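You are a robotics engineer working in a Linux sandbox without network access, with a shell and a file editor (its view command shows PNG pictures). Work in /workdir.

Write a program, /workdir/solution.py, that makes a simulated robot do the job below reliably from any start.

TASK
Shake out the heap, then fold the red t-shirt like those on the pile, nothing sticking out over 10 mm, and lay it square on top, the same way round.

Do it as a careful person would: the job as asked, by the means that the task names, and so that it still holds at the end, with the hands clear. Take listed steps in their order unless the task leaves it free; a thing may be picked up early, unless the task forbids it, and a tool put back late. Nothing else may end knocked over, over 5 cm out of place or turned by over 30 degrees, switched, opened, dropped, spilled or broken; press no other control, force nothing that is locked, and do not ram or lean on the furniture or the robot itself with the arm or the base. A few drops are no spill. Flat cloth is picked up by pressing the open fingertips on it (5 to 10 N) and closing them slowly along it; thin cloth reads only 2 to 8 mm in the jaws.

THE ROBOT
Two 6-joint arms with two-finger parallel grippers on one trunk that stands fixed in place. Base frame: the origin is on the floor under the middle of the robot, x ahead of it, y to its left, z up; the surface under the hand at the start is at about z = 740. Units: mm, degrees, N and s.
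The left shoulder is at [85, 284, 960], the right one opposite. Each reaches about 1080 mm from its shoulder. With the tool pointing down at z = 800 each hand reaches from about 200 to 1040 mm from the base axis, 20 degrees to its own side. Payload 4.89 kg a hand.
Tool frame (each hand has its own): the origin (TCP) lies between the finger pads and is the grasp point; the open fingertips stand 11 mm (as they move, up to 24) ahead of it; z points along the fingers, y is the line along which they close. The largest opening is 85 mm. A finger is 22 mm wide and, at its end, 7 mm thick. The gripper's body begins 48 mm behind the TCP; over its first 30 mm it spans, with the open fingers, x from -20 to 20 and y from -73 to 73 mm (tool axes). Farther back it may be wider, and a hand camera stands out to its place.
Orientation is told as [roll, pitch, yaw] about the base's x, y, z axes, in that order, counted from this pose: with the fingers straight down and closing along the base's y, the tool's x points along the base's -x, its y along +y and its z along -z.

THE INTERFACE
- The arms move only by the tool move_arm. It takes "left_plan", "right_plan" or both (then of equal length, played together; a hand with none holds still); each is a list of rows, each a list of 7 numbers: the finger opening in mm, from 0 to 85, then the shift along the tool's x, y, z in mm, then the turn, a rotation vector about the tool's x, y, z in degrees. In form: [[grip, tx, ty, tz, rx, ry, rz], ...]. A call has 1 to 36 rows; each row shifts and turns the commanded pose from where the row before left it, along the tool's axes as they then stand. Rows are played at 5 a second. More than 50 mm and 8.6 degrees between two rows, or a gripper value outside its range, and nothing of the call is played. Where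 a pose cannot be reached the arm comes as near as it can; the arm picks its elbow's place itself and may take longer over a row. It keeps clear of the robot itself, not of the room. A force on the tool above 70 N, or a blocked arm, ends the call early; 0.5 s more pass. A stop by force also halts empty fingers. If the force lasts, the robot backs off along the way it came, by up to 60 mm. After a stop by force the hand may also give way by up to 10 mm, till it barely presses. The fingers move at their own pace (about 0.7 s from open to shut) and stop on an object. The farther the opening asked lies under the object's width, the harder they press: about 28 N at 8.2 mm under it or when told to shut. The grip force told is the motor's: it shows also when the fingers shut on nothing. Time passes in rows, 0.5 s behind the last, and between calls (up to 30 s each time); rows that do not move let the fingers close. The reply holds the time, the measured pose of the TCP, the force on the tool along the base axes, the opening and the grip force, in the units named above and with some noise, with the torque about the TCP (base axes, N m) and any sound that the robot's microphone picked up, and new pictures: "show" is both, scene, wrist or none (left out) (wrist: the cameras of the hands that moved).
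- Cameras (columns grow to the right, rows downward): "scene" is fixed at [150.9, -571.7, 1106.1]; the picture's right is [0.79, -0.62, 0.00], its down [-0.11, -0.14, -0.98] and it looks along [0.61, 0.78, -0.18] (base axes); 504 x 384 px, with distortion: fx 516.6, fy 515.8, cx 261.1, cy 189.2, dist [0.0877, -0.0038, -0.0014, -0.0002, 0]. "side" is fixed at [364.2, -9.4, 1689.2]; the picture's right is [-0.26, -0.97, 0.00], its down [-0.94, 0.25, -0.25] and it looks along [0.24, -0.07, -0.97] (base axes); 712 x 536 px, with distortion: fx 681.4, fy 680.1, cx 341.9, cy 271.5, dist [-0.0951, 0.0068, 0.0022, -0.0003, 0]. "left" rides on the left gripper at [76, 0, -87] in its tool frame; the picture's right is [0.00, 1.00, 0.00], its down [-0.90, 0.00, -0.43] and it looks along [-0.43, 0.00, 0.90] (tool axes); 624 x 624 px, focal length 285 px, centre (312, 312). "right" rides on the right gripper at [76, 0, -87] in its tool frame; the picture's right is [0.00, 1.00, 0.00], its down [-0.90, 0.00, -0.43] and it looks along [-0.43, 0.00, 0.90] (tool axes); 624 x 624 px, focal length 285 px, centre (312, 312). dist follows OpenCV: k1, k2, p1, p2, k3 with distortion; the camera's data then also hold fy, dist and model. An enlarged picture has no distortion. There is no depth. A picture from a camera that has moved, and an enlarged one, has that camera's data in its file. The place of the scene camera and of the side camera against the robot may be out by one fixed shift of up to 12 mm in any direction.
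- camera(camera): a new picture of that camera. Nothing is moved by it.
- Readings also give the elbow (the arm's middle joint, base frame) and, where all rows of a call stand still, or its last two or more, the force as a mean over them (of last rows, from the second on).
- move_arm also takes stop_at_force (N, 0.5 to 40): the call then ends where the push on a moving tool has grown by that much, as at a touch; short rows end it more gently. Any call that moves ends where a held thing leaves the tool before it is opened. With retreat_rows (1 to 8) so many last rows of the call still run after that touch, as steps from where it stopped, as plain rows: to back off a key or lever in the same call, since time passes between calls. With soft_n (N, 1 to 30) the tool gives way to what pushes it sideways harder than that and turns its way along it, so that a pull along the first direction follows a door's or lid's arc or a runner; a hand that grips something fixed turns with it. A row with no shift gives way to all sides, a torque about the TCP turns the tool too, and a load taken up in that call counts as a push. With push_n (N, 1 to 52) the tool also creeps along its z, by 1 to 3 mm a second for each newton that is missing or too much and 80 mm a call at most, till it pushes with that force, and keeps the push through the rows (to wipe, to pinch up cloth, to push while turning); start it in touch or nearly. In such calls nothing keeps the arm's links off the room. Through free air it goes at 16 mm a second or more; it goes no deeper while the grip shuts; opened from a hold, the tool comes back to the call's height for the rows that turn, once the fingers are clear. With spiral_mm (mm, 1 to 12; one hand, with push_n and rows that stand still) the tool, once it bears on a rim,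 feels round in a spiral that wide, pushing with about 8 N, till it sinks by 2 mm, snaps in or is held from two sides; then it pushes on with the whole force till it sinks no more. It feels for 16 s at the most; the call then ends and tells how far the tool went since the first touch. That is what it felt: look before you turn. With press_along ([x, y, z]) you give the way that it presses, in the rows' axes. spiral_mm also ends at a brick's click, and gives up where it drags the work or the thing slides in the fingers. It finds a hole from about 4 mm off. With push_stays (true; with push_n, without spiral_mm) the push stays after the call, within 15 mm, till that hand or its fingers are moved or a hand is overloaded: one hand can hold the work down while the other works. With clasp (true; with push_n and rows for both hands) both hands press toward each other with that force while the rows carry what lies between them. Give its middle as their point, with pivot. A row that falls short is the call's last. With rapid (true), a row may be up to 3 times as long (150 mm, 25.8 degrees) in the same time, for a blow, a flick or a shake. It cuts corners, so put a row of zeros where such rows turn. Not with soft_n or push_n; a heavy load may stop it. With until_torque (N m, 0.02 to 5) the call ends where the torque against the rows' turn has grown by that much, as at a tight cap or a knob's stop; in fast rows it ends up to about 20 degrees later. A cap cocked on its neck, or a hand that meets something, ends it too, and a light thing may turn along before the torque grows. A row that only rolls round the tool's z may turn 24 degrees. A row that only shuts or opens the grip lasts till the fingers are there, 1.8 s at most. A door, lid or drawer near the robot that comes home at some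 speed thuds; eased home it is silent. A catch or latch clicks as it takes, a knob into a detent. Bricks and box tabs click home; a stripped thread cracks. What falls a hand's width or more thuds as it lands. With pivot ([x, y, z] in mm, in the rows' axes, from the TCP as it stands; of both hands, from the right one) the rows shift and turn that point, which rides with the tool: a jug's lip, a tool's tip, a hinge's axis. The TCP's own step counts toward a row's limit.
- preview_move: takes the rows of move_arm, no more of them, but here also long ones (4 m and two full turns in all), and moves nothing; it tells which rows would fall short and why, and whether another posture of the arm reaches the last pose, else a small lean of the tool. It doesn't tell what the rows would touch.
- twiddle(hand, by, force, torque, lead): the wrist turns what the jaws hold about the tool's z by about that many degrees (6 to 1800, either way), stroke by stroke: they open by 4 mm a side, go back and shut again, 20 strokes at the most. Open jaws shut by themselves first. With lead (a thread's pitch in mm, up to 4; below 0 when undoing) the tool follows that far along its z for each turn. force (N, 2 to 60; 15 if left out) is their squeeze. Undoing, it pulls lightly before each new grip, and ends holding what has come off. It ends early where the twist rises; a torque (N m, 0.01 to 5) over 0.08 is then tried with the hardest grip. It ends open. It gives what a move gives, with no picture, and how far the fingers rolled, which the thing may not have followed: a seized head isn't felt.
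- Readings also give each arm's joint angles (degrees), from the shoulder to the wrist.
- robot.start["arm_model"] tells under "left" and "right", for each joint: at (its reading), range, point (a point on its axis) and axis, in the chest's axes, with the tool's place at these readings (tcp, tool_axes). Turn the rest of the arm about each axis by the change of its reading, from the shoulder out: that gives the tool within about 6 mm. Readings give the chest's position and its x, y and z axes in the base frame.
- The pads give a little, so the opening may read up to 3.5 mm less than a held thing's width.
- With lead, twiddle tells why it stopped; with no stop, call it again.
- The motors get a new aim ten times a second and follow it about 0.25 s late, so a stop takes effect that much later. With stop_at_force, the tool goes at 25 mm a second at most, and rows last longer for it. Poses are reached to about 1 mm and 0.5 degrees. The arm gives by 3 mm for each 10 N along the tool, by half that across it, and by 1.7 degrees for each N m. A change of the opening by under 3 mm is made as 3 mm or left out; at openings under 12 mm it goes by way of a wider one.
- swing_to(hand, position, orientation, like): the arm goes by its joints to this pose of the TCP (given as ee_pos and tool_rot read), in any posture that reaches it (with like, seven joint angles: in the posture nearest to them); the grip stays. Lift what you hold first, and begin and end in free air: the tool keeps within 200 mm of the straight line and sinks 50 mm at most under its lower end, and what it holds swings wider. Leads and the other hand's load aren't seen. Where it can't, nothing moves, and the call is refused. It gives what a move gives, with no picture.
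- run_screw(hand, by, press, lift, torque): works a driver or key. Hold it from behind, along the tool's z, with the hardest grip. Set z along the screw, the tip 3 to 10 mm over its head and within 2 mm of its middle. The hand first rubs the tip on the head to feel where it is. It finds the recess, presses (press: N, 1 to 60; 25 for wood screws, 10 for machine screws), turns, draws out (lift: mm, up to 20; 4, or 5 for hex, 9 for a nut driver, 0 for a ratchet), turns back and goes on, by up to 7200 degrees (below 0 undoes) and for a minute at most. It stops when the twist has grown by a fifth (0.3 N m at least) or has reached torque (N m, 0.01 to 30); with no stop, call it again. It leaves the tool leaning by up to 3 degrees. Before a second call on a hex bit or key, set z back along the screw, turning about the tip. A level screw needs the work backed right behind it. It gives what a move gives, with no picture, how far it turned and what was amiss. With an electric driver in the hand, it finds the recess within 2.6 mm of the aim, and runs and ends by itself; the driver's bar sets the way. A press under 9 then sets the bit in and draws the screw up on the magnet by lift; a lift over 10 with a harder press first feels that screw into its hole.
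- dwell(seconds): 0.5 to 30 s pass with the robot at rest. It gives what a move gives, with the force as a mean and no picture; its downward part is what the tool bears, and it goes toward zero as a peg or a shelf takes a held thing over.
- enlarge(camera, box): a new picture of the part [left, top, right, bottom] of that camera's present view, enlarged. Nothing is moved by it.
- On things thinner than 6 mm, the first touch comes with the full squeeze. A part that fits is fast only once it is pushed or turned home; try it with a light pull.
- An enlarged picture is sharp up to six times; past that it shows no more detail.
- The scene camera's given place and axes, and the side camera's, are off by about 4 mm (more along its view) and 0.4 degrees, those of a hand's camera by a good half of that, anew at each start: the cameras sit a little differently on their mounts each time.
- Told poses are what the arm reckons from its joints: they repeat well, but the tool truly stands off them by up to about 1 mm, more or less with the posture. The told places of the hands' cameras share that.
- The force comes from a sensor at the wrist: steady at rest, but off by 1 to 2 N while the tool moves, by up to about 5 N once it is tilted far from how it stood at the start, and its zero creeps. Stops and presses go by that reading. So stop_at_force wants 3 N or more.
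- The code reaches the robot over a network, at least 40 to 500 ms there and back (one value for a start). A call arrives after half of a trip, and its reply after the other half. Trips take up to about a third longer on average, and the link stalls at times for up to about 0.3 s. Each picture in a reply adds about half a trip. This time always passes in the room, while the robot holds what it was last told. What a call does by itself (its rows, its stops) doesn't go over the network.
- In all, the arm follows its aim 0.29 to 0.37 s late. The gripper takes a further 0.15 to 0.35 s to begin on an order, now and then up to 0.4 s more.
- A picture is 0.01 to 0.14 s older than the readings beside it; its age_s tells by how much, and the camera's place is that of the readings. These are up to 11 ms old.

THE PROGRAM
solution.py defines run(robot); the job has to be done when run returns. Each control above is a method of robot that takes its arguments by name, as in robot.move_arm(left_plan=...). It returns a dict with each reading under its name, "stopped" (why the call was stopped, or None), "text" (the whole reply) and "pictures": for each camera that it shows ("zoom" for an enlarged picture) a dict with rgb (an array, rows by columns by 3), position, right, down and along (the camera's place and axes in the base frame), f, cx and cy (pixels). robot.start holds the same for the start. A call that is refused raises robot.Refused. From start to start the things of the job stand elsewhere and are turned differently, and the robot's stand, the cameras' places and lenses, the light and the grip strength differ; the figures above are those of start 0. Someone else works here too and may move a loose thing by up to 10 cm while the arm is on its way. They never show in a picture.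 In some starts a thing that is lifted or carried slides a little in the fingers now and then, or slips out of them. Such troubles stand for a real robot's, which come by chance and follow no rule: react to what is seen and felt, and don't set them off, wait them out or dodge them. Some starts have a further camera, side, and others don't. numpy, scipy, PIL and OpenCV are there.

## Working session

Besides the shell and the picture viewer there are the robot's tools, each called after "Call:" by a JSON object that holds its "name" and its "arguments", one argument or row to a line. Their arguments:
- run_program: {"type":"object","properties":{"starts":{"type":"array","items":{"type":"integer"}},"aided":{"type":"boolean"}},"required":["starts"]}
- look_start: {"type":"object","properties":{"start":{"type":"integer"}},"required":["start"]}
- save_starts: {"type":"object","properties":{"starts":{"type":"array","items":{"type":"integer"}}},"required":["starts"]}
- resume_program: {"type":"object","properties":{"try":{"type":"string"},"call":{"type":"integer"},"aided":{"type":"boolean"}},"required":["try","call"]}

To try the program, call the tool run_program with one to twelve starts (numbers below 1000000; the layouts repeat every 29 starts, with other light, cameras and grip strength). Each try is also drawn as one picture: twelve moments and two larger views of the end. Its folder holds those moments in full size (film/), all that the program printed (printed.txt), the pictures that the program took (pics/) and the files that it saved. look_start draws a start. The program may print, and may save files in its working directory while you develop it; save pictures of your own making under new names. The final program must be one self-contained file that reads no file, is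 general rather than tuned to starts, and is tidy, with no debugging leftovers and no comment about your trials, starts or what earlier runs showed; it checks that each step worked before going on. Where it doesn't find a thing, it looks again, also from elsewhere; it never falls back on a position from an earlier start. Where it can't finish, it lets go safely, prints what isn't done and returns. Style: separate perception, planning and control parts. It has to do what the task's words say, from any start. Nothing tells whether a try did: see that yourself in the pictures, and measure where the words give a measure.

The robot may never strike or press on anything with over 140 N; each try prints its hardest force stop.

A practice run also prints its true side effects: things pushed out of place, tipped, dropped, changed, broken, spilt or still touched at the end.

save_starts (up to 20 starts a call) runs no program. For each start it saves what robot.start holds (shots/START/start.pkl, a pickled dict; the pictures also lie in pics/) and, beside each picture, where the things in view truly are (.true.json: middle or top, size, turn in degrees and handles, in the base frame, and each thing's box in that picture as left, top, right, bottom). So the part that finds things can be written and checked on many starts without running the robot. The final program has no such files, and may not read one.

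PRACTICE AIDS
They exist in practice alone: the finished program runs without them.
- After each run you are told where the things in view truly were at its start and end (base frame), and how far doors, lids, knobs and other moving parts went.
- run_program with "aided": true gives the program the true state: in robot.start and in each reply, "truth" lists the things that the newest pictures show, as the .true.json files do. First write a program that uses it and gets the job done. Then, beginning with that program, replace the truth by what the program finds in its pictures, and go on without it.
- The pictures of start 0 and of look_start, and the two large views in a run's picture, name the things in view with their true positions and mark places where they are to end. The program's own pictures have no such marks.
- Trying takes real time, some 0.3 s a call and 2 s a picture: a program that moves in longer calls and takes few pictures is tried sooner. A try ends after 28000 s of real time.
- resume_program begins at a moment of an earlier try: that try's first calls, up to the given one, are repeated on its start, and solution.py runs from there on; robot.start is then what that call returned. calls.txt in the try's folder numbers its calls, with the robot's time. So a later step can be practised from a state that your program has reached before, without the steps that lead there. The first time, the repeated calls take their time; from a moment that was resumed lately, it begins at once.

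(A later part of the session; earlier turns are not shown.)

```bash
cd /workdir; cat src/a_geometry.py src/b_perception.py
```

```text
"""Shake out a crumpled t-shirt, fold it like those on the pile and lay it on top.

The shirt is shaken and spread until it lies flat on its face.  Its sides are folded in, its
collar is folded over to the hem, and both hands lay the packet on the pile.  The hand cameras
check every step; a step that went wrong is mended or the shirt is shaken out anew.

Parts: geometry, arm model, perception, planning, control, task.  Units: mm, degrees, N.
"""
import itertools
from dataclasses import dataclass, replace

import cv2
import numpy as np
from scipy import ndimage
from scipy.spatial import cKDTree
from scipy.spatial.transform import Rotation

# ======================================================================================
# Geometry
# ======================================================================================

HANDS = ("left", "right")
SIDE = {"left": 1, "right": -1}
UP = np.array([0.0, 0.0, 1.0])
TABLE = 740.0


def toward(angle):
    return np.array([np.cos(np.radians(angle)), np.sin(np.radians(angle))])


def heading(vector):
    return float(np.degrees(np.arctan2(vector[1], vector[0])))


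def length(vector):
    return float(np.linalg.norm(vector))


def unit(vector):
    return np.asarray(vector, float) / max(length(vector), 1e-9)


def wrap(angle, period=360.0):
    return (angle + period / 2) % period - period / 2


def at(xy, z):
    return np.array([xy[0], xy[1], z], float)


def other(hand):
    return HANDS[1 - HANDS.index(hand)]


@dataclass(frozen=True)
class Frame:
    """Axes on the table: u along the angle, v to the left of it."""
    origin: np.ndarray
    angle: float

    @property
    def u(self):
        return toward(self.angle)

    @property
    def v(self):
        return toward(self.angle + 90)

    def world(self, points):
        return self.origin + np.asarray(points, float) @ np.array([self.u, self.v])

    def local(self, points):
        return (np.asarray(points, float) - self.origin) @ np.array([self.u, self.v]).T


def trace(polygon, spacing, smooth=1.0):
    """Evenly spaced points round a polygon, anticlockwise, and their outward normals."""
    polygon = np.asarray(polygon, float)
    if cv2.contourArea(polygon.astype("f4"), True) < 0:
        polygon = polygon[::-1]
    closed = np.vstack([polygon, polygon[:1]])
    run = np.r_[0, np.cumsum(np.linalg.norm(np.diff(closed, axis=0), axis=1))]
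    marks = np.linspace(0, run[-1], max(8, int(run[-1] / spacing)), endpoint=False)
    points = np.stack([np.interp(marks, run, closed[:, k]) for k in (0, 1)], axis=1)
    tangents = ndimage.gaussian_filter1d(points, smooth, axis=0, order=1, mode="wrap")
    tangents /= np.maximum(np.linalg.norm(tangents, axis=1, keepdims=True), 1e-9)
    return points, np.stack([tangents[:, 1], -tangents[:, 0]], axis=1)


def mirrored(half):
    return np.array(list(half) + [(u, -v) for u, v in reversed(half) if v], float)


# The cut of the t-shirt: u runs from the tips of the collar to the hem, v across.
COLLAR, SHOULDER, SLEEVE, HEM = (0, 46), (22, 88), (104, 232), (388, 145)
PATTERN = mirrored([(11, 0), (8, 27), COLLAR, (12, 66), (36, 121), (46, 142), (80, 198), SLEEVE,
                    (177, 184), (166, 147), HEM])


def on_side(landmark, side):
    return np.array([landmark[0], side * landmark[1]], float)


# ======================================================================================
# Arm model
# ======================================================================================

POINTING_DOWN = np.diag([-1.0, 1.0, -1.0])
FINGERTIP = 24.0
ARM_BASE = {hand: np.array([60.0, 420.0 * SIDE[hand], 960.0]) for hand in HANDS}
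UPPER_ARM, FOREARM, WRIST_OFFSET, WRIST_LINK, TOOL_LENGTH = 425.0, 392.0, 134.0, 100.0, 266.0


@dataclass(frozen=True)
class Pose:
    """A hand: place of its shut fingertips, turn about the vertical, lean of the wrist, opening.

    At yaw 0 the fingers close along y.  The lean is a level vector, in degrees, toward the wrist.
    """
    tip: np.ndarray
    yaw: float = 0.0
    lean: np.ndarray = (0.0, 0.0)
    grip: float = 0.0

    def axes(self):
        tilt = cv2.Rodrigues(np.radians([-self.lean[1], self.lean[0], 0.0]))[0]
        turn = cv2.Rodrigues(np.radians([0.0, 0.0, self.yaw]))[0]
        return tilt @ turn @ POINTING_DOWN

    def tcp(self):
        return self.tip - FINGERTIP * self.axes()[:, 2]

    def but(self, **changes):
        return replace(self, **changes)

    def shifted(self, shift):
        return replace(self, tip=self.tip + shift)

    def blend(self, goal, part):
        def mix(a, b):
            return np.asarray(a, float) * (1 - part) + np.asarray(b, float) * part
        return Pose(mix(self.tip, goal.tip), float(mix(self.yaw, goal.yaw)),
                    mix(self.lean, goal.lean), goal.grip)


def arm_heading(hand, wrist):
    ray = wrist[:2] - ARM_BASE[hand][:2]
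    return heading(ray) + SIDE[hand] * np.degrees(np.arcsin(min(1.0, WRIST_OFFSET / length(ray))))


class Posture:
    """The elbow-up posture of one arm at a pose, and what it has to spare."""

    def __init__(self, hand, pose):
        axes, base, tip = pose.axes(), ARM_BASE[hand], pose.tip
        along = axes[:, 2]
        wrist = tip - TOOL_LENGTH * along
        bearing = arm_heading(hand, wrist)
        ahead, left = at(toward(bearing), 0), at(toward(bearing + 90), 0)
        link = unit([along[1] * left[2] - along[2] * left[1], along[2] * left[0] - along[0] * left[2],
                     along[0] * left[1] - along[1] * left[0]])
        joint = wrist - WRIST_LINK * link
        out, up = (joint - base) @ ahead, joint[2] - base[2]
        span = np.hypot(out, up)
        cosine = (UPPER_ARM ** 2 + span ** 2 - FOREARM ** 2) / (2 * UPPER_ARM * span)
        rise = np.arctan2(up, out) + np.arccos(np.clip(cosine, -1, 1))
        elbow = base + UPPER_ARM * (np.cos(rise) * ahead + np.sin(rise) * UP)
        forearm_end = joint + 127 * SIDE[hand] * left
        knuckles = (22 + pose.grip / 3) * axes[:, 1]
        self.reach = UPPER_ARM + FOREARM - span
        self.from_trunk = min(length((wrist - base)[:2]) - 280, wrist[0] - 130, tip[0] - 215)
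        self.twist = 175 - abs(pose.yaw - bearing)
        self.links = [(tip - 10 * along, tip - 72 * along, 16),
                      (tip - 85 * along - knuckles, tip - 85 * along + knuckles, 20),
                      (tip - 110 * along, wrist - 20 * along, 42),
                      (tip + axes @ [76, 0, -111], tip + axes @ [40, 0, -134], 28),
                      (wrist, joint - 15 * link, 42), (joint, forearm_end, 42), (forearm_end, elbow, 42)]
        self.above_table = min(min(a[2], b[2]) - radius for a, b, radius in self.links[1:]) - TABLE

    def balls(self):
        parts = np.linspace(0, 1, 9)[:, None]
        return (np.vstack([a + parts * (b - a) for a, b, _ in self.links]),
                np.repeat([radius for _, _, radius in self.links], len(parts)))

    def gap(self, neighbour):
        (p, r), (q, s) = self.balls(), neighbour.balls()
        return float((np.linalg.norm(p[:, None] - q[None], axis=2) - r[:, None] - s[None]).min())


def within_reach(hand, pose, level_fingers=False, spare=12.0):
    """The same fingertip place, leaning just enough more for the arm to get there.

    With level_fingers the hand leans about the line of its jaws if that will do.
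    """
    def slack(candidate):
        posture = Posture(hand, candidate)
        return min(posture.reach, posture.from_trunk) - spare

    if slack(pose) >= 0:
        return pose
    home = unit(ARM_BASE[hand][:2] - pose.tip[:2]) * (1 if Posture(hand, pose).reach < spare else -1)
    lean = np.asarray(pose.lean, float)
    goals = [58 * home]
    if level_fingers:
        across = toward(pose.yaw)
        goals.insert(0, lean + across * (42 * np.sign(across @ home) - lean @ across))
    for goal in goals:
        limit = pose.but(lean=goal)
        if slack(limit) >= 0:
            low, high = 0.0, 1.0
            for _ in range(7):
                middle = (low + high) / 2
                low, high = (low, middle) if slack(pose.blend(limit, middle)) >= 0 else (middle, high)
            return pose.blend(limit, high)
    return limit


# ======================================================================================
# Perception
# ======================================================================================

class Grid:
    """Cells over the table; rows run along x, columns along y."""

    def __init__(self, low, high, step):
        self.low, self.step = np.asarray(low, float), step
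        axes = [np.arange(a, b, step) for a, b in zip(low, high)]
        self.xy = np.stack(np.meshgrid(*axes, indexing="ij"), axis=-1)

    def sample(self, values, points, outside=0.0):
        cells = (np.asarray(points, float) - self.low) / self.step
        return ndimage.map_coordinates(values.astype("f4"), np.moveaxis(cells, -1, 0), order=1, cval=outside)

    def border(self, mask):
        contours = cv2.findContours(mask.astype("u1"), cv2.RETR_EXTERNAL, cv2.CHAIN_APPROX_NONE)[0]
        return self.low + self.step * max(contours, key=cv2.contourArea)[:, 0, ::-1]

    def fill(self, polygon):
        mask = np.zeros(self.xy.shape[:2], "u1")
        cells = (np.asarray(polygon) - self.low) / self.step
        return cv2.fillPoly(mask, [np.round(cells[:, ::-1]).astype("i4")], 1) > 0

    def depth(self, mask):
        """Distance to the edge of a mask: positive inside, negative outside."""
        inside = cv2.distanceTransform(mask.astype("u1"), cv2.DIST_L2, 5)
        outside = cv2.distanceTransform((~mask).astype("u1"), cv2.DIST_L2, 5)
        return self.step * np.where(mask, inside - 0.5, 0.5 - outside)


WORKSPACE = Grid((160, -800), (1320, 760), 4.0)


class Photo:
    """A hand camera's picture, balanced so that the table is white."""

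    def __init__(self, picture, neighbour=None, jaws_open=True):
        self.place = np.asarray(picture["position"], float)
        self.axes = np.array([picture[key] for key in ("right", "down", "along")], float)
        self.focal, self.centre = picture["f"], np.array([picture["cx"], picture["cy"]], float)
        self.rgb = np.asarray(picture["rgb"], "f4")
        self.clear = np.zeros(self.rgb.shape[:2], "u1")
        self.clear[2:336, 2:-2] = self.clear[336:410, 2:135] = self.clear[336:410, 489:-2] = 1
        self.clear[336:470, 230:395] = jaws_open
        if neighbour is not None:
            self.clear[self.hidden_by(*neighbour.balls())] = 0
        self.rgb = self.rgb / self.table_colour()

    def hidden_by(self, centres, radii):
        rows, columns = self.clear.shape
        pixels = np.stack(np.meshgrid(np.arange(2, columns, 4), np.arange(2, rows, 4)), axis=-1)
        rays = np.dstack([(pixels - self.centre) / self.focal, np.ones(pixels.shape[:2])]) @ self.axes
        rays /= np.linalg.norm(rays, axis=-1, keepdims=True)
        tangents = np.sqrt(np.maximum(np.sum((centres - self.place) ** 2, axis=1) - (radii + 10) ** 2, 0))
        hidden = (rays @ (centres - self.place).T > tangents).any(axis=-1)
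        return cv2.resize(hidden.astype("u1"), (columns, rows), interpolation=cv2.INTER_NEAREST) > 0

    def project(self, points):
        local = (points - self.place) @ self.axes.T
        return self.centre + self.focal * local[..., :2] / np.maximum(local[..., 2:], 1.0), local[..., 2]

    def rectify(self, grid, z):
        """The picture as if seen straight from above at height z, and where it is unhidden."""
        pixels = self.project(np.dstack([grid.xy, np.full(grid.xy.shape[:2], z)]))[0]
        pixels = np.clip(pixels, -10, 2000).astype("f4")
        return (cv2.remap(self.rgb, pixels, None, cv2.INTER_LINEAR, borderMode=cv2.BORDER_REPLICATE) + 0.01,
                cv2.remap(self.clear, pixels, None, cv2.INTER_NEAREST) > 0)

    def table_colour(self):
        colours = self.rgb[::3, ::3][self.clear[::3, ::3] > 0]
        pale = colours[colours.min(axis=1) > 0.72 * colours.max(axis=1)]
        if len(pale) < 200:
            return np.full(3, 200.0, "f4")
        brightness = pale.sum(axis=1)
        return np.median(pale[brightness >= np.median(brightness)], axis=0)


def is_red(rgb):
    red, green, blue = np.moveaxis(rgb, -1, 0)
    return (green < 0.76 * red) & (blue > 0.68 * green) & (blue < 0.8 * red) & (red > 0.2)


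def blobs(mask, least):
    """The connected parts of a mask that have at least so many cells."""
    count, labels, stats, _ = cv2.connectedComponentsWithStats(mask.astype("u1"))
    return [labels == k for k in range(1, count) if stats[k, cv2.CC_STAT_AREA] >= least]


def opened(mask, size):
    disc = cv2.getStructuringElement(cv2.MORPH_ELLIPSE, (size, size))
    return cv2.morphologyEx(mask.astype("u1"), cv2.MORPH_OPEN, disc) > 0


def grown(mask, size):
    return cv2.dilate(mask.astype("u1"), cv2.getStructuringElement(cv2.MORPH_ELLIPSE, (size, size))) > 0


def spot_shirt(photos):
    """The rough middle of the biggest bright red cloth in any of the photos, or None."""
    best, most = None, 0
    for photo in photos:
        rgb, seen = photo.rectify(WORKSPACE, TABLE + 10)
        for blob in blobs(opened(is_red(rgb) & seen, 3), 300):
            red, green, blue = np.median(rgb[blob], axis=0)
            if green < 0.63 * red and blue > 0.8 * green and red > 0.6 and blob.sum() > most:
                points = WORKSPACE.xy[blob]
                best, most = (points.min(axis=0) + points.max(axis=0)) / 2, blob.sum()
    return best


class Cloth:
    """The shirt seen from above: outline, print, and whether all of it was in view."""

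    def __init__(self, photos, middle, z):
        self.z, self.photos = z, photos
        self.grid = grid = Grid(middle - 380, middle + 380, 1.0)
        views = [photo.rectify(grid, z) for photo in photos]
        masks = [opened(is_red(rgb) & seen, 5) for rgb, seen in views]
        near = np.linalg.norm(grid.xy - middle, axis=-1) < 150
        body = max(blobs(np.any(masks, axis=0), 1), key=lambda blob: (blob & near).sum())
        self.silhouettes = [ndimage.binary_fill_holes(mask & body) for mask in masks]
        weights = [np.clip(grid.depth(seen) / 15, 0, 1) for _, seen in views]
        depths = [np.clip(grid.depth(mask | ~seen & body), -25, 25)
                  for mask, (_, seen) in zip(self.silhouettes, views)]
        total = np.sum(weights, axis=0)
        depth = ndimage.gaussian_filter(np.sum(np.multiply(weights, depths), axis=0) / (total + 1e-3), 1.5)
        self.mask = ndimage.binary_fill_holes(max(blobs(depth > 0.01, 1), key=np.sum))
        self.outline, self.normals = trace(grid.border(self.mask), 2.0, 2.5)
        self.outline = self.outline + 0.5 * self.normals
        self.points = grid.xy[::3, ::3][self.mask[::3, ::3]]
        self.area = float(self.mask.sum())
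        self.middle = (self.outline.min(axis=0) + self.outline.max(axis=0)) / 2
        self.whole = bool(grid.sample(total, self.outline + 5 * self.normals).min() > 0.5)
        pale = np.any([seen & (rgb[..., 1] > 0.7) & ~is_red(rgb) for rgb, seen in views], axis=0)
        pale = opened(pale & (grid.depth(self.mask) > 5), 5)
        self.print = grid.xy[pale].mean(axis=0) if pale.sum() > 250 else None


class Fit:
    """The pattern, from some u on, laid over a shirt so that as much of both outlines as possible agrees."""

    def __init__(self, cloth, beyond=-np.inf):
        points, normals = trace(PATTERN, 5.0)
        self.cloth, self.points, self.normals = cloth, points[points[:, 0] > beyond], normals[points[:, 0] > beyond]
        self.tree = cKDTree(np.hstack([cloth.outline, 18 * cloth.normals]))
        self.frame = max((self.refine(frame) for frame in self.guesses()), key=self.score)
        self.misfit = self.distances(self.frame)[0]

    def guesses(self):
        points, normals = self.cloth.outline[::3], self.cloth.normals[::3]
        low, cell, found = self.cloth.middle - 400, 8.0, []
        for angle in range(0, 360, 5):
            turn = Frame(np.zeros(2), angle)
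            mine, theirs = np.nonzero(normals @ turn.world(self.normals).T > 0.95)
            cells = np.clip((points[mine] - turn.world(self.points)[theirs] - low) / cell, 0, 99).astype(int)
            votes = np.bincount(cells[:, 0] * 100 + cells[:, 1], minlength=10000).reshape(100, 100)
            votes = cv2.GaussianBlur(votes.astype("f4"), (0, 0), 0.9)
            peak = np.unravel_index(votes.argmax(), votes.shape)
            found.append((votes.max(), Frame(low + cell * (np.array(peak) + 0.5), angle)))
        return [frame for _, frame in sorted(found, key=lambda item: -item[0])[:24]]

    def distances(self, frame):
        normals = Frame(np.zeros(2), frame.angle).world(self.normals)
        return self.tree.query(np.hstack([frame.world(self.points), 18 * normals]))

    def refine(self, frame):
        for scale in (20, 16, 12, 10, 10, 10, 10):
            distance, nearest = self.distances(frame)
            weight = 1 / (1 + (distance / scale) ** 2) ** 2
            points, normals = frame.world(self.points), self.cloth.normals[nearest]
            pivot = points.mean(axis=0)
            arms = (points - pivot) / 200
            rows = np.column_stack([normals, arms[:, 0] * normals[:, 1] - arms[:, 1] * normals[:, 0]])
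            errors = np.sum((self.cloth.outline[nearest] - points) * normals, axis=1)
            step = np.linalg.solve((rows.T * weight) @ rows + 0.2 * np.eye(3), (rows.T * weight) @ errors)
            turn = np.degrees(step[2] / 200)
            frame = Frame(Frame(pivot + step[:2], turn).world(frame.origin - pivot), wrap(frame.angle + turn))
        return frame

    def score(self, frame):
        agreeing = 5.0 * np.exp(-(self.distances(frame)[0] / 14) ** 2).sum()
        covered = grown(self.cloth.grid.fill(frame.world(PATTERN))[::3, ::3], 11)
        return agreeing - 9 * (self.cloth.mask[::3, ::3] & ~covered).sum() / 100

    def agreement(self, landmark, radius=60.0, tolerance=16.0):
        """The share of the pattern's edge round a landmark that the shirt's edge follows."""
        near = np.linalg.norm(self.points - landmark, axis=1) < radius
        return float(np.mean(self.misfit[near] < tolerance))

    def shows_yoke(self):
        """Whether the collar and both shoulders lie spread out."""
        return self.agreement((10, 0), 85) > 0.8 and min(self.agreement(on_side((36, 121), side), 35) for side in (1, -1)) > 0.7

    def lies_flat(self):
        """Whether the body is spread out smooth; the sleeves may be turned in."""
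        parts = [((HEM[0], 0), 110, 0.8), ((10, 0), 85, 0.75)]
        parts += [(on_side(place, side), 70, 0.6) for side in (1, -1) for place in (HEM, (260, HEM[1]))]
        parts += [(on_side(SHOULDER, side), 30, 0.6) for side in (1, -1)]
        return all(self.agreement(place, radius) >= least for place, radius, least in parts)


def find_hem(cloth):
    """The pattern's frame and the corners of the hem, if the lower end of the shirt lies bare; else None."""
    fit = Fit(cloth, beyond=280)
    if np.mean(fit.misfit < 16) < 0.9 or min(fit.agreement(on_side((320, HEM[1]), side), 45) for side in (1, -1)) < 0.8:
        return None
    corners = []
    for side in (1, -1):
        expected = fit.frame.world(on_side(HEM, side))
        near = cloth.outline[np.linalg.norm(cloth.outline - expected, axis=1) < 45]
        if not len(near):
            return None
        corners.append(near[np.argmax(near @ (fit.frame.u + side * fit.frame.v))])
    return fit.frame, corners


def centre_on_collar(cloth, frame):
    """The frame shifted so that its origin lies between the tips of the collar; None if they don't show."""
    for _ in range(2):
        local, tips = frame.local(cloth.outline), []
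        for side in (1, -1):
            near = local[(np.abs(local[:, 0]) < 45) & (np.abs(local[:, 1] - side * COLLAR[1]) < 32)]
            if len(near) < 10:
                return None
            tips.append(np.average(near, axis=0, weights=np.exp((near[:, 0].min() - near[:, 0]) / 1.5)))
        frame = Frame(frame.world(np.mean(tips, axis=0)), frame.angle)
    return frame if abs(length(tips[0] - tips[1]) - 2 * COLLAR[1]) < 25 else None


@dataclass(frozen=True)
class Pile:
    """The top shirt of the pile: a frame at its middle with u toward the collar, its size and top."""
    frame: Frame
    length: float
    width: float
    top: float

    def corners(self, margin=0.0):
        half = np.array([self.length, self.width]) / 2 + margin
        return self.frame.world(half * [(1, 1), (-1, 1), (-1, -1), (1, -1)])


def hue_mask(rgb, hue):
    hsv = cv2.cvtColor(rgb, cv2.COLOR_RGB2HSV)
    return (np.abs(wrap(hsv[..., 0] - hue)) < 11) & (hsv[..., 1] > 0.33) & (hsv[..., 2] > 0.25)


def spot_pile(photos):
    """Middle and hue of a one-coloured, squarish patch of a folded shirt's size on bare table."""
    best, most = None, 0.0
    for photo in photos:
        rgb, seen = photo.rectify(WORKSPACE, TABLE + 28)
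        bare = rgb.min(axis=-1) > 0.8 * rgb.max(axis=-1)
        for hue in range(30, 340, 6):
            for blob in blobs(opened(hue_mask(rgb, hue) & seen, 3), 1200):
                middle, sides, _ = cv2.minAreaRect(WORKSPACE.border(blob).astype("f4"))
                ring = grown(blob, 15) & ~grown(blob, 7)
                filled = blob.sum() * WORKSPACE.step ** 2 / (sides[0] * sides[1])
                if min(sides) > 140 and max(sides) < 250 and filled > 0.8 and seen[grown(blob, 5)].all():
                    score = filled * (bare & seen)[ring].mean()
                    if score > max(most, 0.35):
                        colour = np.median(rgb[blob], axis=0).reshape(1, 1, 3)
                        best, most = (np.array(middle), cv2.cvtColor(colour, cv2.COLOR_RGB2HSV)[0, 0, 0]), score
    return best


def square_up(outline, normals, angle):
    """The angle near the given one that makes most of an outline parallel to the axes."""
    for _ in range(4):
        off = wrap(np.degrees(np.arctan2(normals[:, 1], normals[:, 0])) - angle, 90)
        angle += np.average(off, weights=np.exp(-(off / 12) ** 2) + 1e-6)
    local = Frame(np.zeros(2), angle).local(outline)
    low, high = local.min(axis=0), local.max(axis=0)
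    return Frame(Frame(np.zeros(2), angle).world((low + high) / 2), angle), high - low


def find_pile(photos):
    """Measure the pile in photos from two places; None if it isn't wholly seen in two."""
    spotted = spot_pile(photos)
    if spotted is None:
        return None
    middle, hue = spotted
    grid = Grid(middle - 190, middle + 190, 1.5)

    def silhouette(photo, z):
        rgb, seen = photo.rectify(grid, z)
        parts = blobs(opened(hue_mask(rgb, hue), 5), 8000)
        mask = ndimage.binary_fill_holes(max(parts, key=np.sum)) if parts else None
        return (mask, rgb) if parts and seen[grown(mask, 7)].all() else None

    photos = [photo for photo in photos if silhouette(photo, TABLE + 28)]
    if len(photos) < 2:
        return None
    heights = TABLE + np.array([16.0, 40.0])
    centres = np.array([[grid.xy[(silhouette(photo, z) or silhouette(photo, TABLE + 28))[0]].mean(axis=0)
                         for photo in photos] for z in heights])
    centres -= centres.mean(axis=1, keepdims=True)
    drift = centres[1] - centres[0]
    level = heights[0] - (heights[1] - heights[0]) * np.sum(centres[0] * drift) / (np.sum(drift ** 2) + 1e-6)
    level = float(np.clip(level, TABLE + 10, TABLE + 70))
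    views = [view for view in (silhouette(photo, level) for photo in photos) if view]
    if not views:
        return None
    mask = np.mean([grid.depth(mask) for mask, _ in views], axis=0) > 0
    outline, normals = trace(grid.border(mask), 2.0, 4.0)
    shade = np.log(np.mean([rgb.sum(axis=-1) for _, rgb in views], axis=0))
    start = cv2.minAreaRect(outline.astype("f4"))[2]
    frame, size = max((square_up(outline, normals, start + turn) for turn in (0, 90, 180, 270)),
                      key=lambda box: collar_evidence(grid, mask, shade, *box))
    return Pile(Frame(frame.origin, wrap(frame.angle)), size[0], size[1], level + 12)


def collar_evidence(grid, mask, shade, frame, size):
    """How much the +u end of a folded shirt looks like its collar: a dark rib and sloping shoulders."""
    end = size[0] / 2
    sweep = np.radians(np.linspace(-65, 65, 15))

    def arc(depth):
        return grid.sample(shade, frame.world(np.stack([end - depth * np.cos(sweep), 0.95 * depth * np.sin(sweep)], 1)))

    rib = max(np.mean(arc(depth + 16) - arc(depth)) for depth in range(46, 66, 3))
    depth = grid.depth(mask)
    tips = grid.sample(depth, frame.world([(end, -46), (end, 46)])).mean()
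    between = grid.sample(depth, frame.world([(end, -70), (end, 0), (end, 70)])).mean()
    return 50 * rib + tips - between


def bare_table(photos, start):
    """The cells of the workspace that any photo shows as bare table, or as the shirt on it."""
    free = np.zeros(WORKSPACE.xy.shape[:2], bool)
    distance = np.linalg.norm(WORKSPACE.xy - start, axis=-1)
    for photo in photos:
        rgb, seen = photo.rectify(WORKSPACE, TABLE)
        smooth = cv2.GaussianBlur(np.log(rgb), (0, 0), 0.8)
        slope = np.hypot(cv2.Sobel(smooth, -1, 1, 0), cv2.Sobel(smooth, -1, 0, 1)).max(axis=-1) / 8
        tint = np.abs(smooth - smooth.mean(axis=-1, keepdims=True)).max(axis=-1)
        plain = opened(seen & (tint < 0.055) & (slope < 0.022) & (smooth.mean(axis=-1) > -0.6), 7)
        for blob in blobs(plain, 1200):
            if distance[blob].min() < 260:
                free |= grown(blob, 3)
        for blob in blobs(is_red(rgb) & seen, 200):
            if distance[blob].min() < 80:
                free |= grown(ndimage.binary_fill_holes(blob), 13)
    specks = ~free & ~np.any([np.zeros_like(free)] + blobs(~free, 16), axis=0)
    return free | specks


def occupied(photos):
    """The cells of the workspace where every photo shows something that is neither table nor shirt."""
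    votes = []
    for photo in photos:
        rgb, seen = photo.rectify(WORKSPACE, TABLE)
        strange = (rgb.min(axis=-1) < 0.7 * rgb.max(axis=-1)) | (rgb.max(axis=-1) < 0.35)
        votes.append(seen & strange & ~grown(is_red(rgb), 7))
    return opened(np.all(votes, axis=0), 3)


class Room:
    """How far each place on the table is from other things and from the table's edges."""

    def __init__(self, free):
        self.free = free
        self.front = float(np.percentile(WORKSPACE.xy[free][:, 0], 0.3))
        self.table = WORKSPACE.depth(free)
        self.air = WORKSPACE.depth(free | (WORKSPACE.xy[..., 0] < self.front + 16))

    def updated(self, photos, shirt):
        return Room((self.free | bare_table(photos, shirt)) & ~occupied(photos))

    def on_table(self, points):
        return WORKSPACE.sample(self.table, points, -100.0)

    def over_table(self, points):
        return WORKSPACE.sample(self.air, np.maximum(points, WORKSPACE.low), -100.0)


def find_cuffs(cloth):
    """Frames at the ends of sleeves that stick out of the shirt, u outward, the clearest first."""
    shape = np.array([(-14, -43), (-8, -43), (-2, -42)] + [(0, v) for v in range(-38, 39, 4)]
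                     + [(-2, 42), (-8, 43), (-14, 43)], float)
    steps = np.r_[0, np.cumsum(np.linalg.norm(np.diff(shape, axis=0), axis=1))]
    outline, found = cloth.outline, []
    model = (shape - shape.mean(axis=0)) @ [1, 1j]
    for index, scale in itertools.product(range(len(outline)), (0.92, 1.0, 1.06)):
        points = outline[np.round(index + scale * (steps - steps[-1] / 2) / 2).astype(int) % len(outline)]
        seen = (points - points.mean(axis=0)) @ [1, 1j]
        turn = np.vdot(model, seen)
        error = np.abs(seen - scale * model * turn / abs(turn))
        found.append((np.mean(error ** 4) ** 0.25, Frame(outline[index], np.degrees(np.angle(turn)))))
    cuffs = []
    for error, frame in sorted(found, key=lambda item: item[0]):
        if error < 2.9 and all(length(frame.origin - cuff.origin) > 60 for cuff in cuffs):
            cuffs.append(frame)
    return cuffs


def has_moved(cloth, photo, point):
    """Whether a close view of a place shows the shirt's edge elsewhere than it was."""
    grid = Grid(point - 45, point + 45, 1.5)
    rgb, seen = photo.rectify(grid, cloth.z)
    depth = cloth.grid.sample(cloth.grid.depth(cloth.mask), grid.xy, -50.0)
    red = opened(is_red(rgb), 3)
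    bare = ~ndimage.binary_fill_holes(red)
    return np.sum(seen & (red & (depth < -11) | bare & (depth > 11))) * grid.step ** 2 > 300
```

```bash
cd /workdir; cat src/c_planning.py
```

```text
# ======================================================================================
# Planning
# ======================================================================================

@dataclass(frozen=True)
class Hold:
    """A pinch across an edge: one finger so deep on the cloth, the other on the table outside."""
    edge: np.ndarray
    inward: np.ndarray
    depth: float = 22.0
    opening: float = 32.0
    z: float = TABLE + 5

    @property
    def point(self):
        return self.edge + self.depth * self.inward

    @property
    def drag(self):
        """How the closing fingers draw the whole shirt along."""
        return (2 - self.opening / 2) * self.inward

    def pose(self, lean=0.0):
        middle = self.point - self.opening / 2 * self.inward
        return Pose(at(middle, self.z), heading(self.inward) - 90, -lean * self.inward, self.opening)


def assign(tracks):
    """Share tracks out to the hands.  Returns ({hand: poses}, margin); below 0 it can't be done."""
    options = {}
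    for (number, track), hand, flip in itertools.product(enumerate(tracks), HANDS, range(-540, 541, 180)):
        if max(abs(pose.yaw + flip) for pose in track) > 235:
            continue
        poses = [within_reach(hand, pose.but(yaw=pose.yaw + flip), level_fingers=k == 0)
                 for k, pose in enumerate(track)]
        postures = [Posture(hand, pose) for pose in poses]
        margin = min(min(10 * p.reach, 10 * p.from_trunk, 4 * p.twist, 4 * p.above_table) for p in postures)
        strain = [np.subtract(a.lean, b.lean) for a, b in zip(poses, track)]
        cost = (abs(strain[0] @ toward(poses[0].yaw + 90)) * 4 + length(strain[0]) + length(strain[-1]) / 2
                + abs(poses[0].yaw) / 15)
        options.setdefault((number, hand), []).append((poses, postures, margin, cost))
    best = (-np.inf, {}, -1000.0)
    for hands in itertools.permutations(HANDS, len(tracks)):
        for choice in itertools.product(*[options.get(key, []) for key in enumerate(hands)]):
            margin = min(option[2] for option in choice)
            if len(choice) == 2:
                margin = min([margin] + [a.gap(b) for a, b in zip(choice[0][1], choice[1][1])])
            worth = min(margin, 70) + 5 * min(margin, 10) - sum(option[3] for option in choice)
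            if worth > best[0]:
                best = (worth, {hand: option[0] for hand, option in zip(hands, choice)}, margin)
    return best[1:]


def lookout(hand, target, height):
    """A pose from which the hand's camera looks down on the target, a little from its own side."""
    ideal = target + np.array([-0.07 * height, 140.0 * SIDE[hand]])
    for retreat in range(0, 700, 15):
        place = ideal + retreat * unit(ARM_BASE[hand][:2] - ideal)
        off = np.degrees(np.arctan2(target - place, height))
        lean = -np.array([off[0] - 4, off[1] - np.clip(off[1], -14, 14)])
        pose = Pose(np.zeros(3), 0.0, lean, 85.0)
        pose = pose.but(tip=at(place, TABLE + height) - pose.axes() @ [76, 0, -111])
        if Posture(hand, pose).reach > 20:
            break
    return within_reach(hand, pose)


def arm_distance(hand, points):
    return np.linalg.norm(points - ARM_BASE[hand][:2], axis=-1)


@dataclass(frozen=True)
class Spread:
    """One round of lifting, shaking and laying the shirt out by drawing it over the table.

    The footprint is how it will lie: u is the way it is drawn, the holds end at u = 0, v = offsets.
    """
    holds: tuple
    offsets: tuple
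    footprint: np.ndarray
    angles: tuple
    either_way: bool = False
    opposed: bool = False

    @property
    def drop(self):
        return float(-self.footprint[:, 0].min())


DRAW = 100.0


def sites(room, spread):
    """For each direction the best place to lay the shirt out, the best first."""
    outline = trace(spread.footprint, 18.0)[0]
    swept = np.vstack([outline - [DRAW * part, 0] for part in (0.5, 1.0)])
    places = WORKSPACE.xy[::4, ::4][room.table[::4, ::4] > 10][:, None]
    found = []
    for angle, penalty in spread.angles:
        turn = Frame(np.zeros(2), angle)
        points = places + turn.world(outline)
        clearance = np.minimum(room.on_table(points).min(axis=1),
                               room.over_table(places + turn.world(swept)).min(axis=1) + 15)
        cost = penalty - np.minimum(clearance, 45) - 2 * np.minimum(clearance, 15)
        cost += np.maximum(340 - points[..., 0].min(axis=1), 0)
        distances = np.array([arm_distance(hand, points) for hand in HANDS])
        cost += 0.5 * np.maximum(distances.min(axis=0).max(axis=1) - 850, 0)
        cost += 0.5 * np.maximum(330 - distances.min(axis=(0, 2)), 0)
        if len(spread.holds) == 2:
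            cost += 0.15 * np.maximum(distances.max(axis=(0, 2)) - 880, 0)
        start = places[:, 0] - (spread.drop + DRAW) * turn.u
        cost += 0.4 * np.maximum(275 - start[:, 0], 0)
        cost += 0.3 * np.maximum(np.min([arm_distance(hand, start) for hand in HANDS], axis=0) - 820, 0)
        found.append((cost.min(), Frame(places[cost.argmin(), 0], angle)))
    return [frame for _, frame in sorted(found, key=lambda item: item[0])]


def spread_tracks(spread, site, offsets):
    """Key poses of each hold: pinch, lift, hang over the site, start of the draw, down."""
    points = np.array([hold.point for hold in spread.holds])
    ends = site.world([(0, offset) for offset in offsets])
    if len(points) == 2:
        turn = wrap(heading(ends[0] - ends[1]) - heading(points[0] - points[1]))
    else:
        turn = wrap(site.angle - heading(spread.holds[0].inward), 180)
    high = TABLE + spread.drop + 55
    middle = site.world((-spread.drop / 2, 0))
    draw = spread.drop + DRAW
    while min(site.world((-draw, offset))[0] for offset in offsets) < 290:
        draw -= 5
    tracks = []
    for hold, end in zip(spread.holds, ends):
        pinch = hold.pose()
        hanging = end - site.origin
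        halfway = Frame(np.zeros(2), -turn / 2).world(hanging)
        yaw = pinch.yaw + turn
        if spread.opposed:
            yaw += np.clip(wrap(heading(-hanging) - heading(hold.inward) - turn), -60, 60)
        track = [pinch, Pose(pinch.tip + 70 * UP, pinch.yaw),
                 Pose(at((points.mean(axis=0) + middle) / 2 + halfway, high - 40), (pinch.yaw + yaw) / 2),
                 Pose(at(middle + hanging, high), yaw),
                 Pose(at(end - draw * site.u, TABLE + spread.drop + 12), yaw),
                 Pose(at(end - (spread.drop - 65) * site.u, TABLE + spread.drop - 65), yaw),
                 Pose(at(end - 45 * site.u, TABLE + 48), yaw, 12 * site.u),
                 Pose(at(end, TABLE + 16), yaw, 25 * site.u)]
        tracks.append(track)
    return tracks


def plan_spread(room, spread):
    """Returns ({hand: key poses}, site), or None if the arms can't do this round anywhere."""
    orders = [spread.offsets] + ([spread.offsets[::-1]] if spread.either_way else [])
    for site, offsets in itertools.product(sites(room, spread)[:6], orders):
        plan, margin = assign(spread_tracks(spread, site, offsets))
        if margin > 8:
            return plan, site
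    return None


def fan(*middles, spread=30, step=10):
    return tuple((middle + off, 0.3 * abs(off)) for middle in middles for off in range(-spread, spread + 1, step))


def farthest(cloth, direction):
    return cloth.outline[np.argmax(cloth.outline @ direction)]


def edge_along(cloth, point, outward):
    """Where a ray from a point of the shirt leaves it."""
    ray = point + np.arange(0, 300.0)[:, None] * outward
    inside = np.nonzero(cloth.grid.sample(cloth.mask, ray) > 0.5)[0]
    if not len(inside):
        return np.array(point, float)
    gaps = np.nonzero(np.diff(inside) > 3)[0]
    return ray[inside[gaps[0]] if len(gaps) else inside[-1]]


def tip_hold(cloth, tip):
    """A hold on a point that sticks out, the jaws closing toward the cloth behind it."""
    near = cloth.points[np.linalg.norm(cloth.points - tip, axis=1) < 35]
    return Hold(tip, unit(near.mean(axis=0) - tip), 26, 36)


def cuff_hold(cuff):
    return Hold(cuff.origin, -cuff.u, 18, 30)


def corner_hold(cloth, corner, outward, sideways, inset=15.0, **size):
    """A hold across the edge that faces outward, next to the corner it makes with the sideways edge."""
    side = edge_along(cloth, corner - 22 * outward - 40 * sideways, sideways)
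    return Hold(edge_along(cloth, side - inset * sideways - 15 * outward, outward), -outward, **size)


def hem_spread(cloth, corners):
    """Take the hem by its corners and draw the shirt out away from the robot."""
    across = unit(corners[0] - corners[1])
    outward = np.array([across[1], -across[0]])
    holds = tuple(corner_hold(cloth, corner, outward, side * across) for corner, side in zip(corners, (1, -1)))
    slack = np.clip(2 * HEM[1] - 6 - length(corners[0] - corners[1]), 0, 30)
    half = (length(holds[0].point - holds[1].point) + slack) / 2
    return Spread(holds, (half, -half), PATTERN - [HEM[0] - holds[0].depth, 0], fan(0), either_way=True)


def single_spread(hold):
    footprint = np.array([(20, 45), (-425, 110), (-425, -110), (20, -45)], float)
    return Spread((hold,), (0.0,), footprint, fan(0, 180, spread=45, step=15))


def pair_spread(holds):
    """Take both ends of the shirt, the first one to the left, and draw it out toward the robot."""
    half = np.clip(length(holds[0].point - holds[1].point) + 14, 260, 385) / 2
    footprint = np.array([(25, half + 20), (-90, half + 10), (-110, 160), (-260, 150), (-260, -150),
                          (-110, -160), (-90, -half - 10), (25, -half - 20)], float)
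    return Spread(tuple(holds), (-half, half), footprint, fan(180), opposed=True)


def end_hold(cloth, direction):
    """A hold on the end of the shirt in a direction, and whether that end is a sleeve."""
    tip = farthest(cloth, direction)
    cuffs = [cuff for cuff in find_cuffs(cloth) if length(tip - cuff.origin) < 70]
    return (cuff_hold(cuffs[0]), True) if cuffs else (tip_hold(cloth, tip), False)


def sleeve_holds(fit):
    """Holds on the sleeves of a shirt whose yoke lies open: the wearer's right one first."""
    cloth, holds = fit.cloth, []
    for side in (1, -1) if cloth.print is None else (-1, 1):
        expected = fit.frame.world(on_side((140, 208), side))
        cuffs = [cuff for cuff in find_cuffs(cloth) if length(cuff.origin - expected) < 60]
        near = cloth.outline[np.linalg.norm(cloth.outline - expected, axis=1) < 100]
        if not len(near):
            return None
        tip = near[np.argmax(near @ (0.5 * fit.frame.u + side * fit.frame.v))]
        holds.append(cuff_hold(cuffs[0]) if cuffs else tip_hold(cloth, tip))
    return holds


def heap_holds(cloth):
    """Holds by which a heap may be lifted: cuffs first, then the points that stick out most."""
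    middle = cloth.points.mean(axis=0)
    radii = np.linalg.norm(cloth.outline - middle, axis=1)
    peaks = np.nonzero(radii == ndimage.maximum_filter1d(radii, 41, mode="wrap"))[0]
    return ([cuff_hold(cuff) for cuff in find_cuffs(cloth)]
            + [tip_hold(cloth, cloth.outline[k]) for k in sorted(peaks, key=lambda k: -radii[k])])


def fold_track(hold, goal, height, end_z, lean=35.0):
    """Carry a held edge over in an arc and set it down at the goal."""
    pinch = hold.pose()
    start, way = pinch.tip[:2], unit(goal - hold.point)
    track = [pinch]
    for part, rise, tilt in ((0.14, 0.5, 0.0), (0.32, 0.88, 0.1), (0.5, 1.0, 0.3), (0.7, 0.88, 0.6),
                             (0.88, 0.5, 0.9), (1.0, 0.0, 1.0)):
        z = pinch.tip[2] + part * (end_z - pinch.tip[2]) + rise * height
        track.append(Pose(at(start + part * (goal - start), z), pinch.yaw, tilt * lean * way))
    return track


VARIANT = dict(hinge=168, lean=35, edge=False)


def side_fold_tracks(cloth, frame, side, half_width):
    """Fold one side onto the back, the sleeve turned back on it.

    The hem end is made narrower, as it will lie under the other half.
    """
    outward = side * frame.v
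    hem = frame.local(edge_along(cloth, frame.world((300, side * 110)), frame.u))[0]
    sleeve = side * frame.local(edge_along(cloth, frame.world((82, 0)), outward))[1]
    holds = [Hold(frame.world((82, side * min(VARIANT["hinge"] + 14, sleeve + 8))), -outward, 28, 28),
             Hold(edge_along(cloth, frame.world((hem - 16, 0)), outward), -outward, 19, 28)]
    if VARIANT["edge"]:
        holds[0] = Hold(edge_along(cloth, frame.world((100, 0)), outward), -outward, 15, 24)
    tracks = []
    for hold, fold, z in zip(holds, (half_width + 1, half_width - 8), (TABLE + 21, TABLE + 17)):
        radius = side * frame.local(hold.point)[1] - fold
        goal = hold.point + hold.drag - (2 * radius - 5) * outward
        tracks.append(fold_track(hold, goal, min(radius + 5, 0.6 * radius + 20), z, VARIANT["lean"]))
    return tracks


def half_fold_tracks(cloth, frame):
    """Bring the shoulders over to the hem, so that the front lies on top and hides the rest."""
    hem = max(frame.local(edge_along(cloth, frame.world((300, v)), frame.u))[0] for v in (-60, 0, 60))
    sides = [frame.local(edge_along(cloth, frame.world((hem - 40, 0)), side * frame.v))[1] for side in (1, -1)]
    holds = [corner_hold(cloth, frame.world(on_side(SHOULDER, side)), -frame.u, side * frame.v, 18, depth=24, opening=34)
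             for side in (1, -1)]
    held = frame.local([hold.point for hold in holds])
    shift = np.mean(sides) - held[:, 1].mean()
    return [fold_track(hold, frame.world((hem + SHOULDER[0] + 2 - u, v + shift)) + hold.drag, 115, TABLE + 26, VARIANT["lean"])
            for hold, (u, v) in zip(holds, held)]


def transfer_tracks(cloth, frame, size, pile):
    """Take the packet by all its layers beside the shoulders and draw it onto the pile."""
    level = size[0] / 2 - 48
    turn = wrap(pile.frame.angle - frame.angle)
    drop = level + size[0] / 2
    holds = [Hold(edge_along(cloth, frame.world((level, 0)), side * frame.v), -side * frame.v, 30, 46, cloth.z - 6)
             for side in (1, -1)]
    tracks = []
    for hold, side in zip(holds, (1, -1)):
        pinch = hold.pose(16)
        v = frame.local(hold.point)[1] + 3 * side
        out = side * pile.frame.v

        def over_pile(u, z, lean):
            return Pose(at(pile.frame.world((u, v)), pile.top + z), pinch.yaw + turn, lean * out)

        tracks.append([pinch,
                       Pose(at(frame.world((level - 15, v)), TABLE + 80), pinch.yaw, 22 * side * frame.v),
                       Pose(at(frame.world((level - 70, v)), pile.top + drop + 30), pinch.yaw, 25 * side * frame.v),
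                       over_pile(-size[0] / 2 - 15, drop + 30, 25),
                       over_pile(-size[0] / 2 + 10, drop - 15, 25),
                       over_pile(level - 45, 62, 30),
                       over_pile(level, 18, 35)])
    return tracks
```

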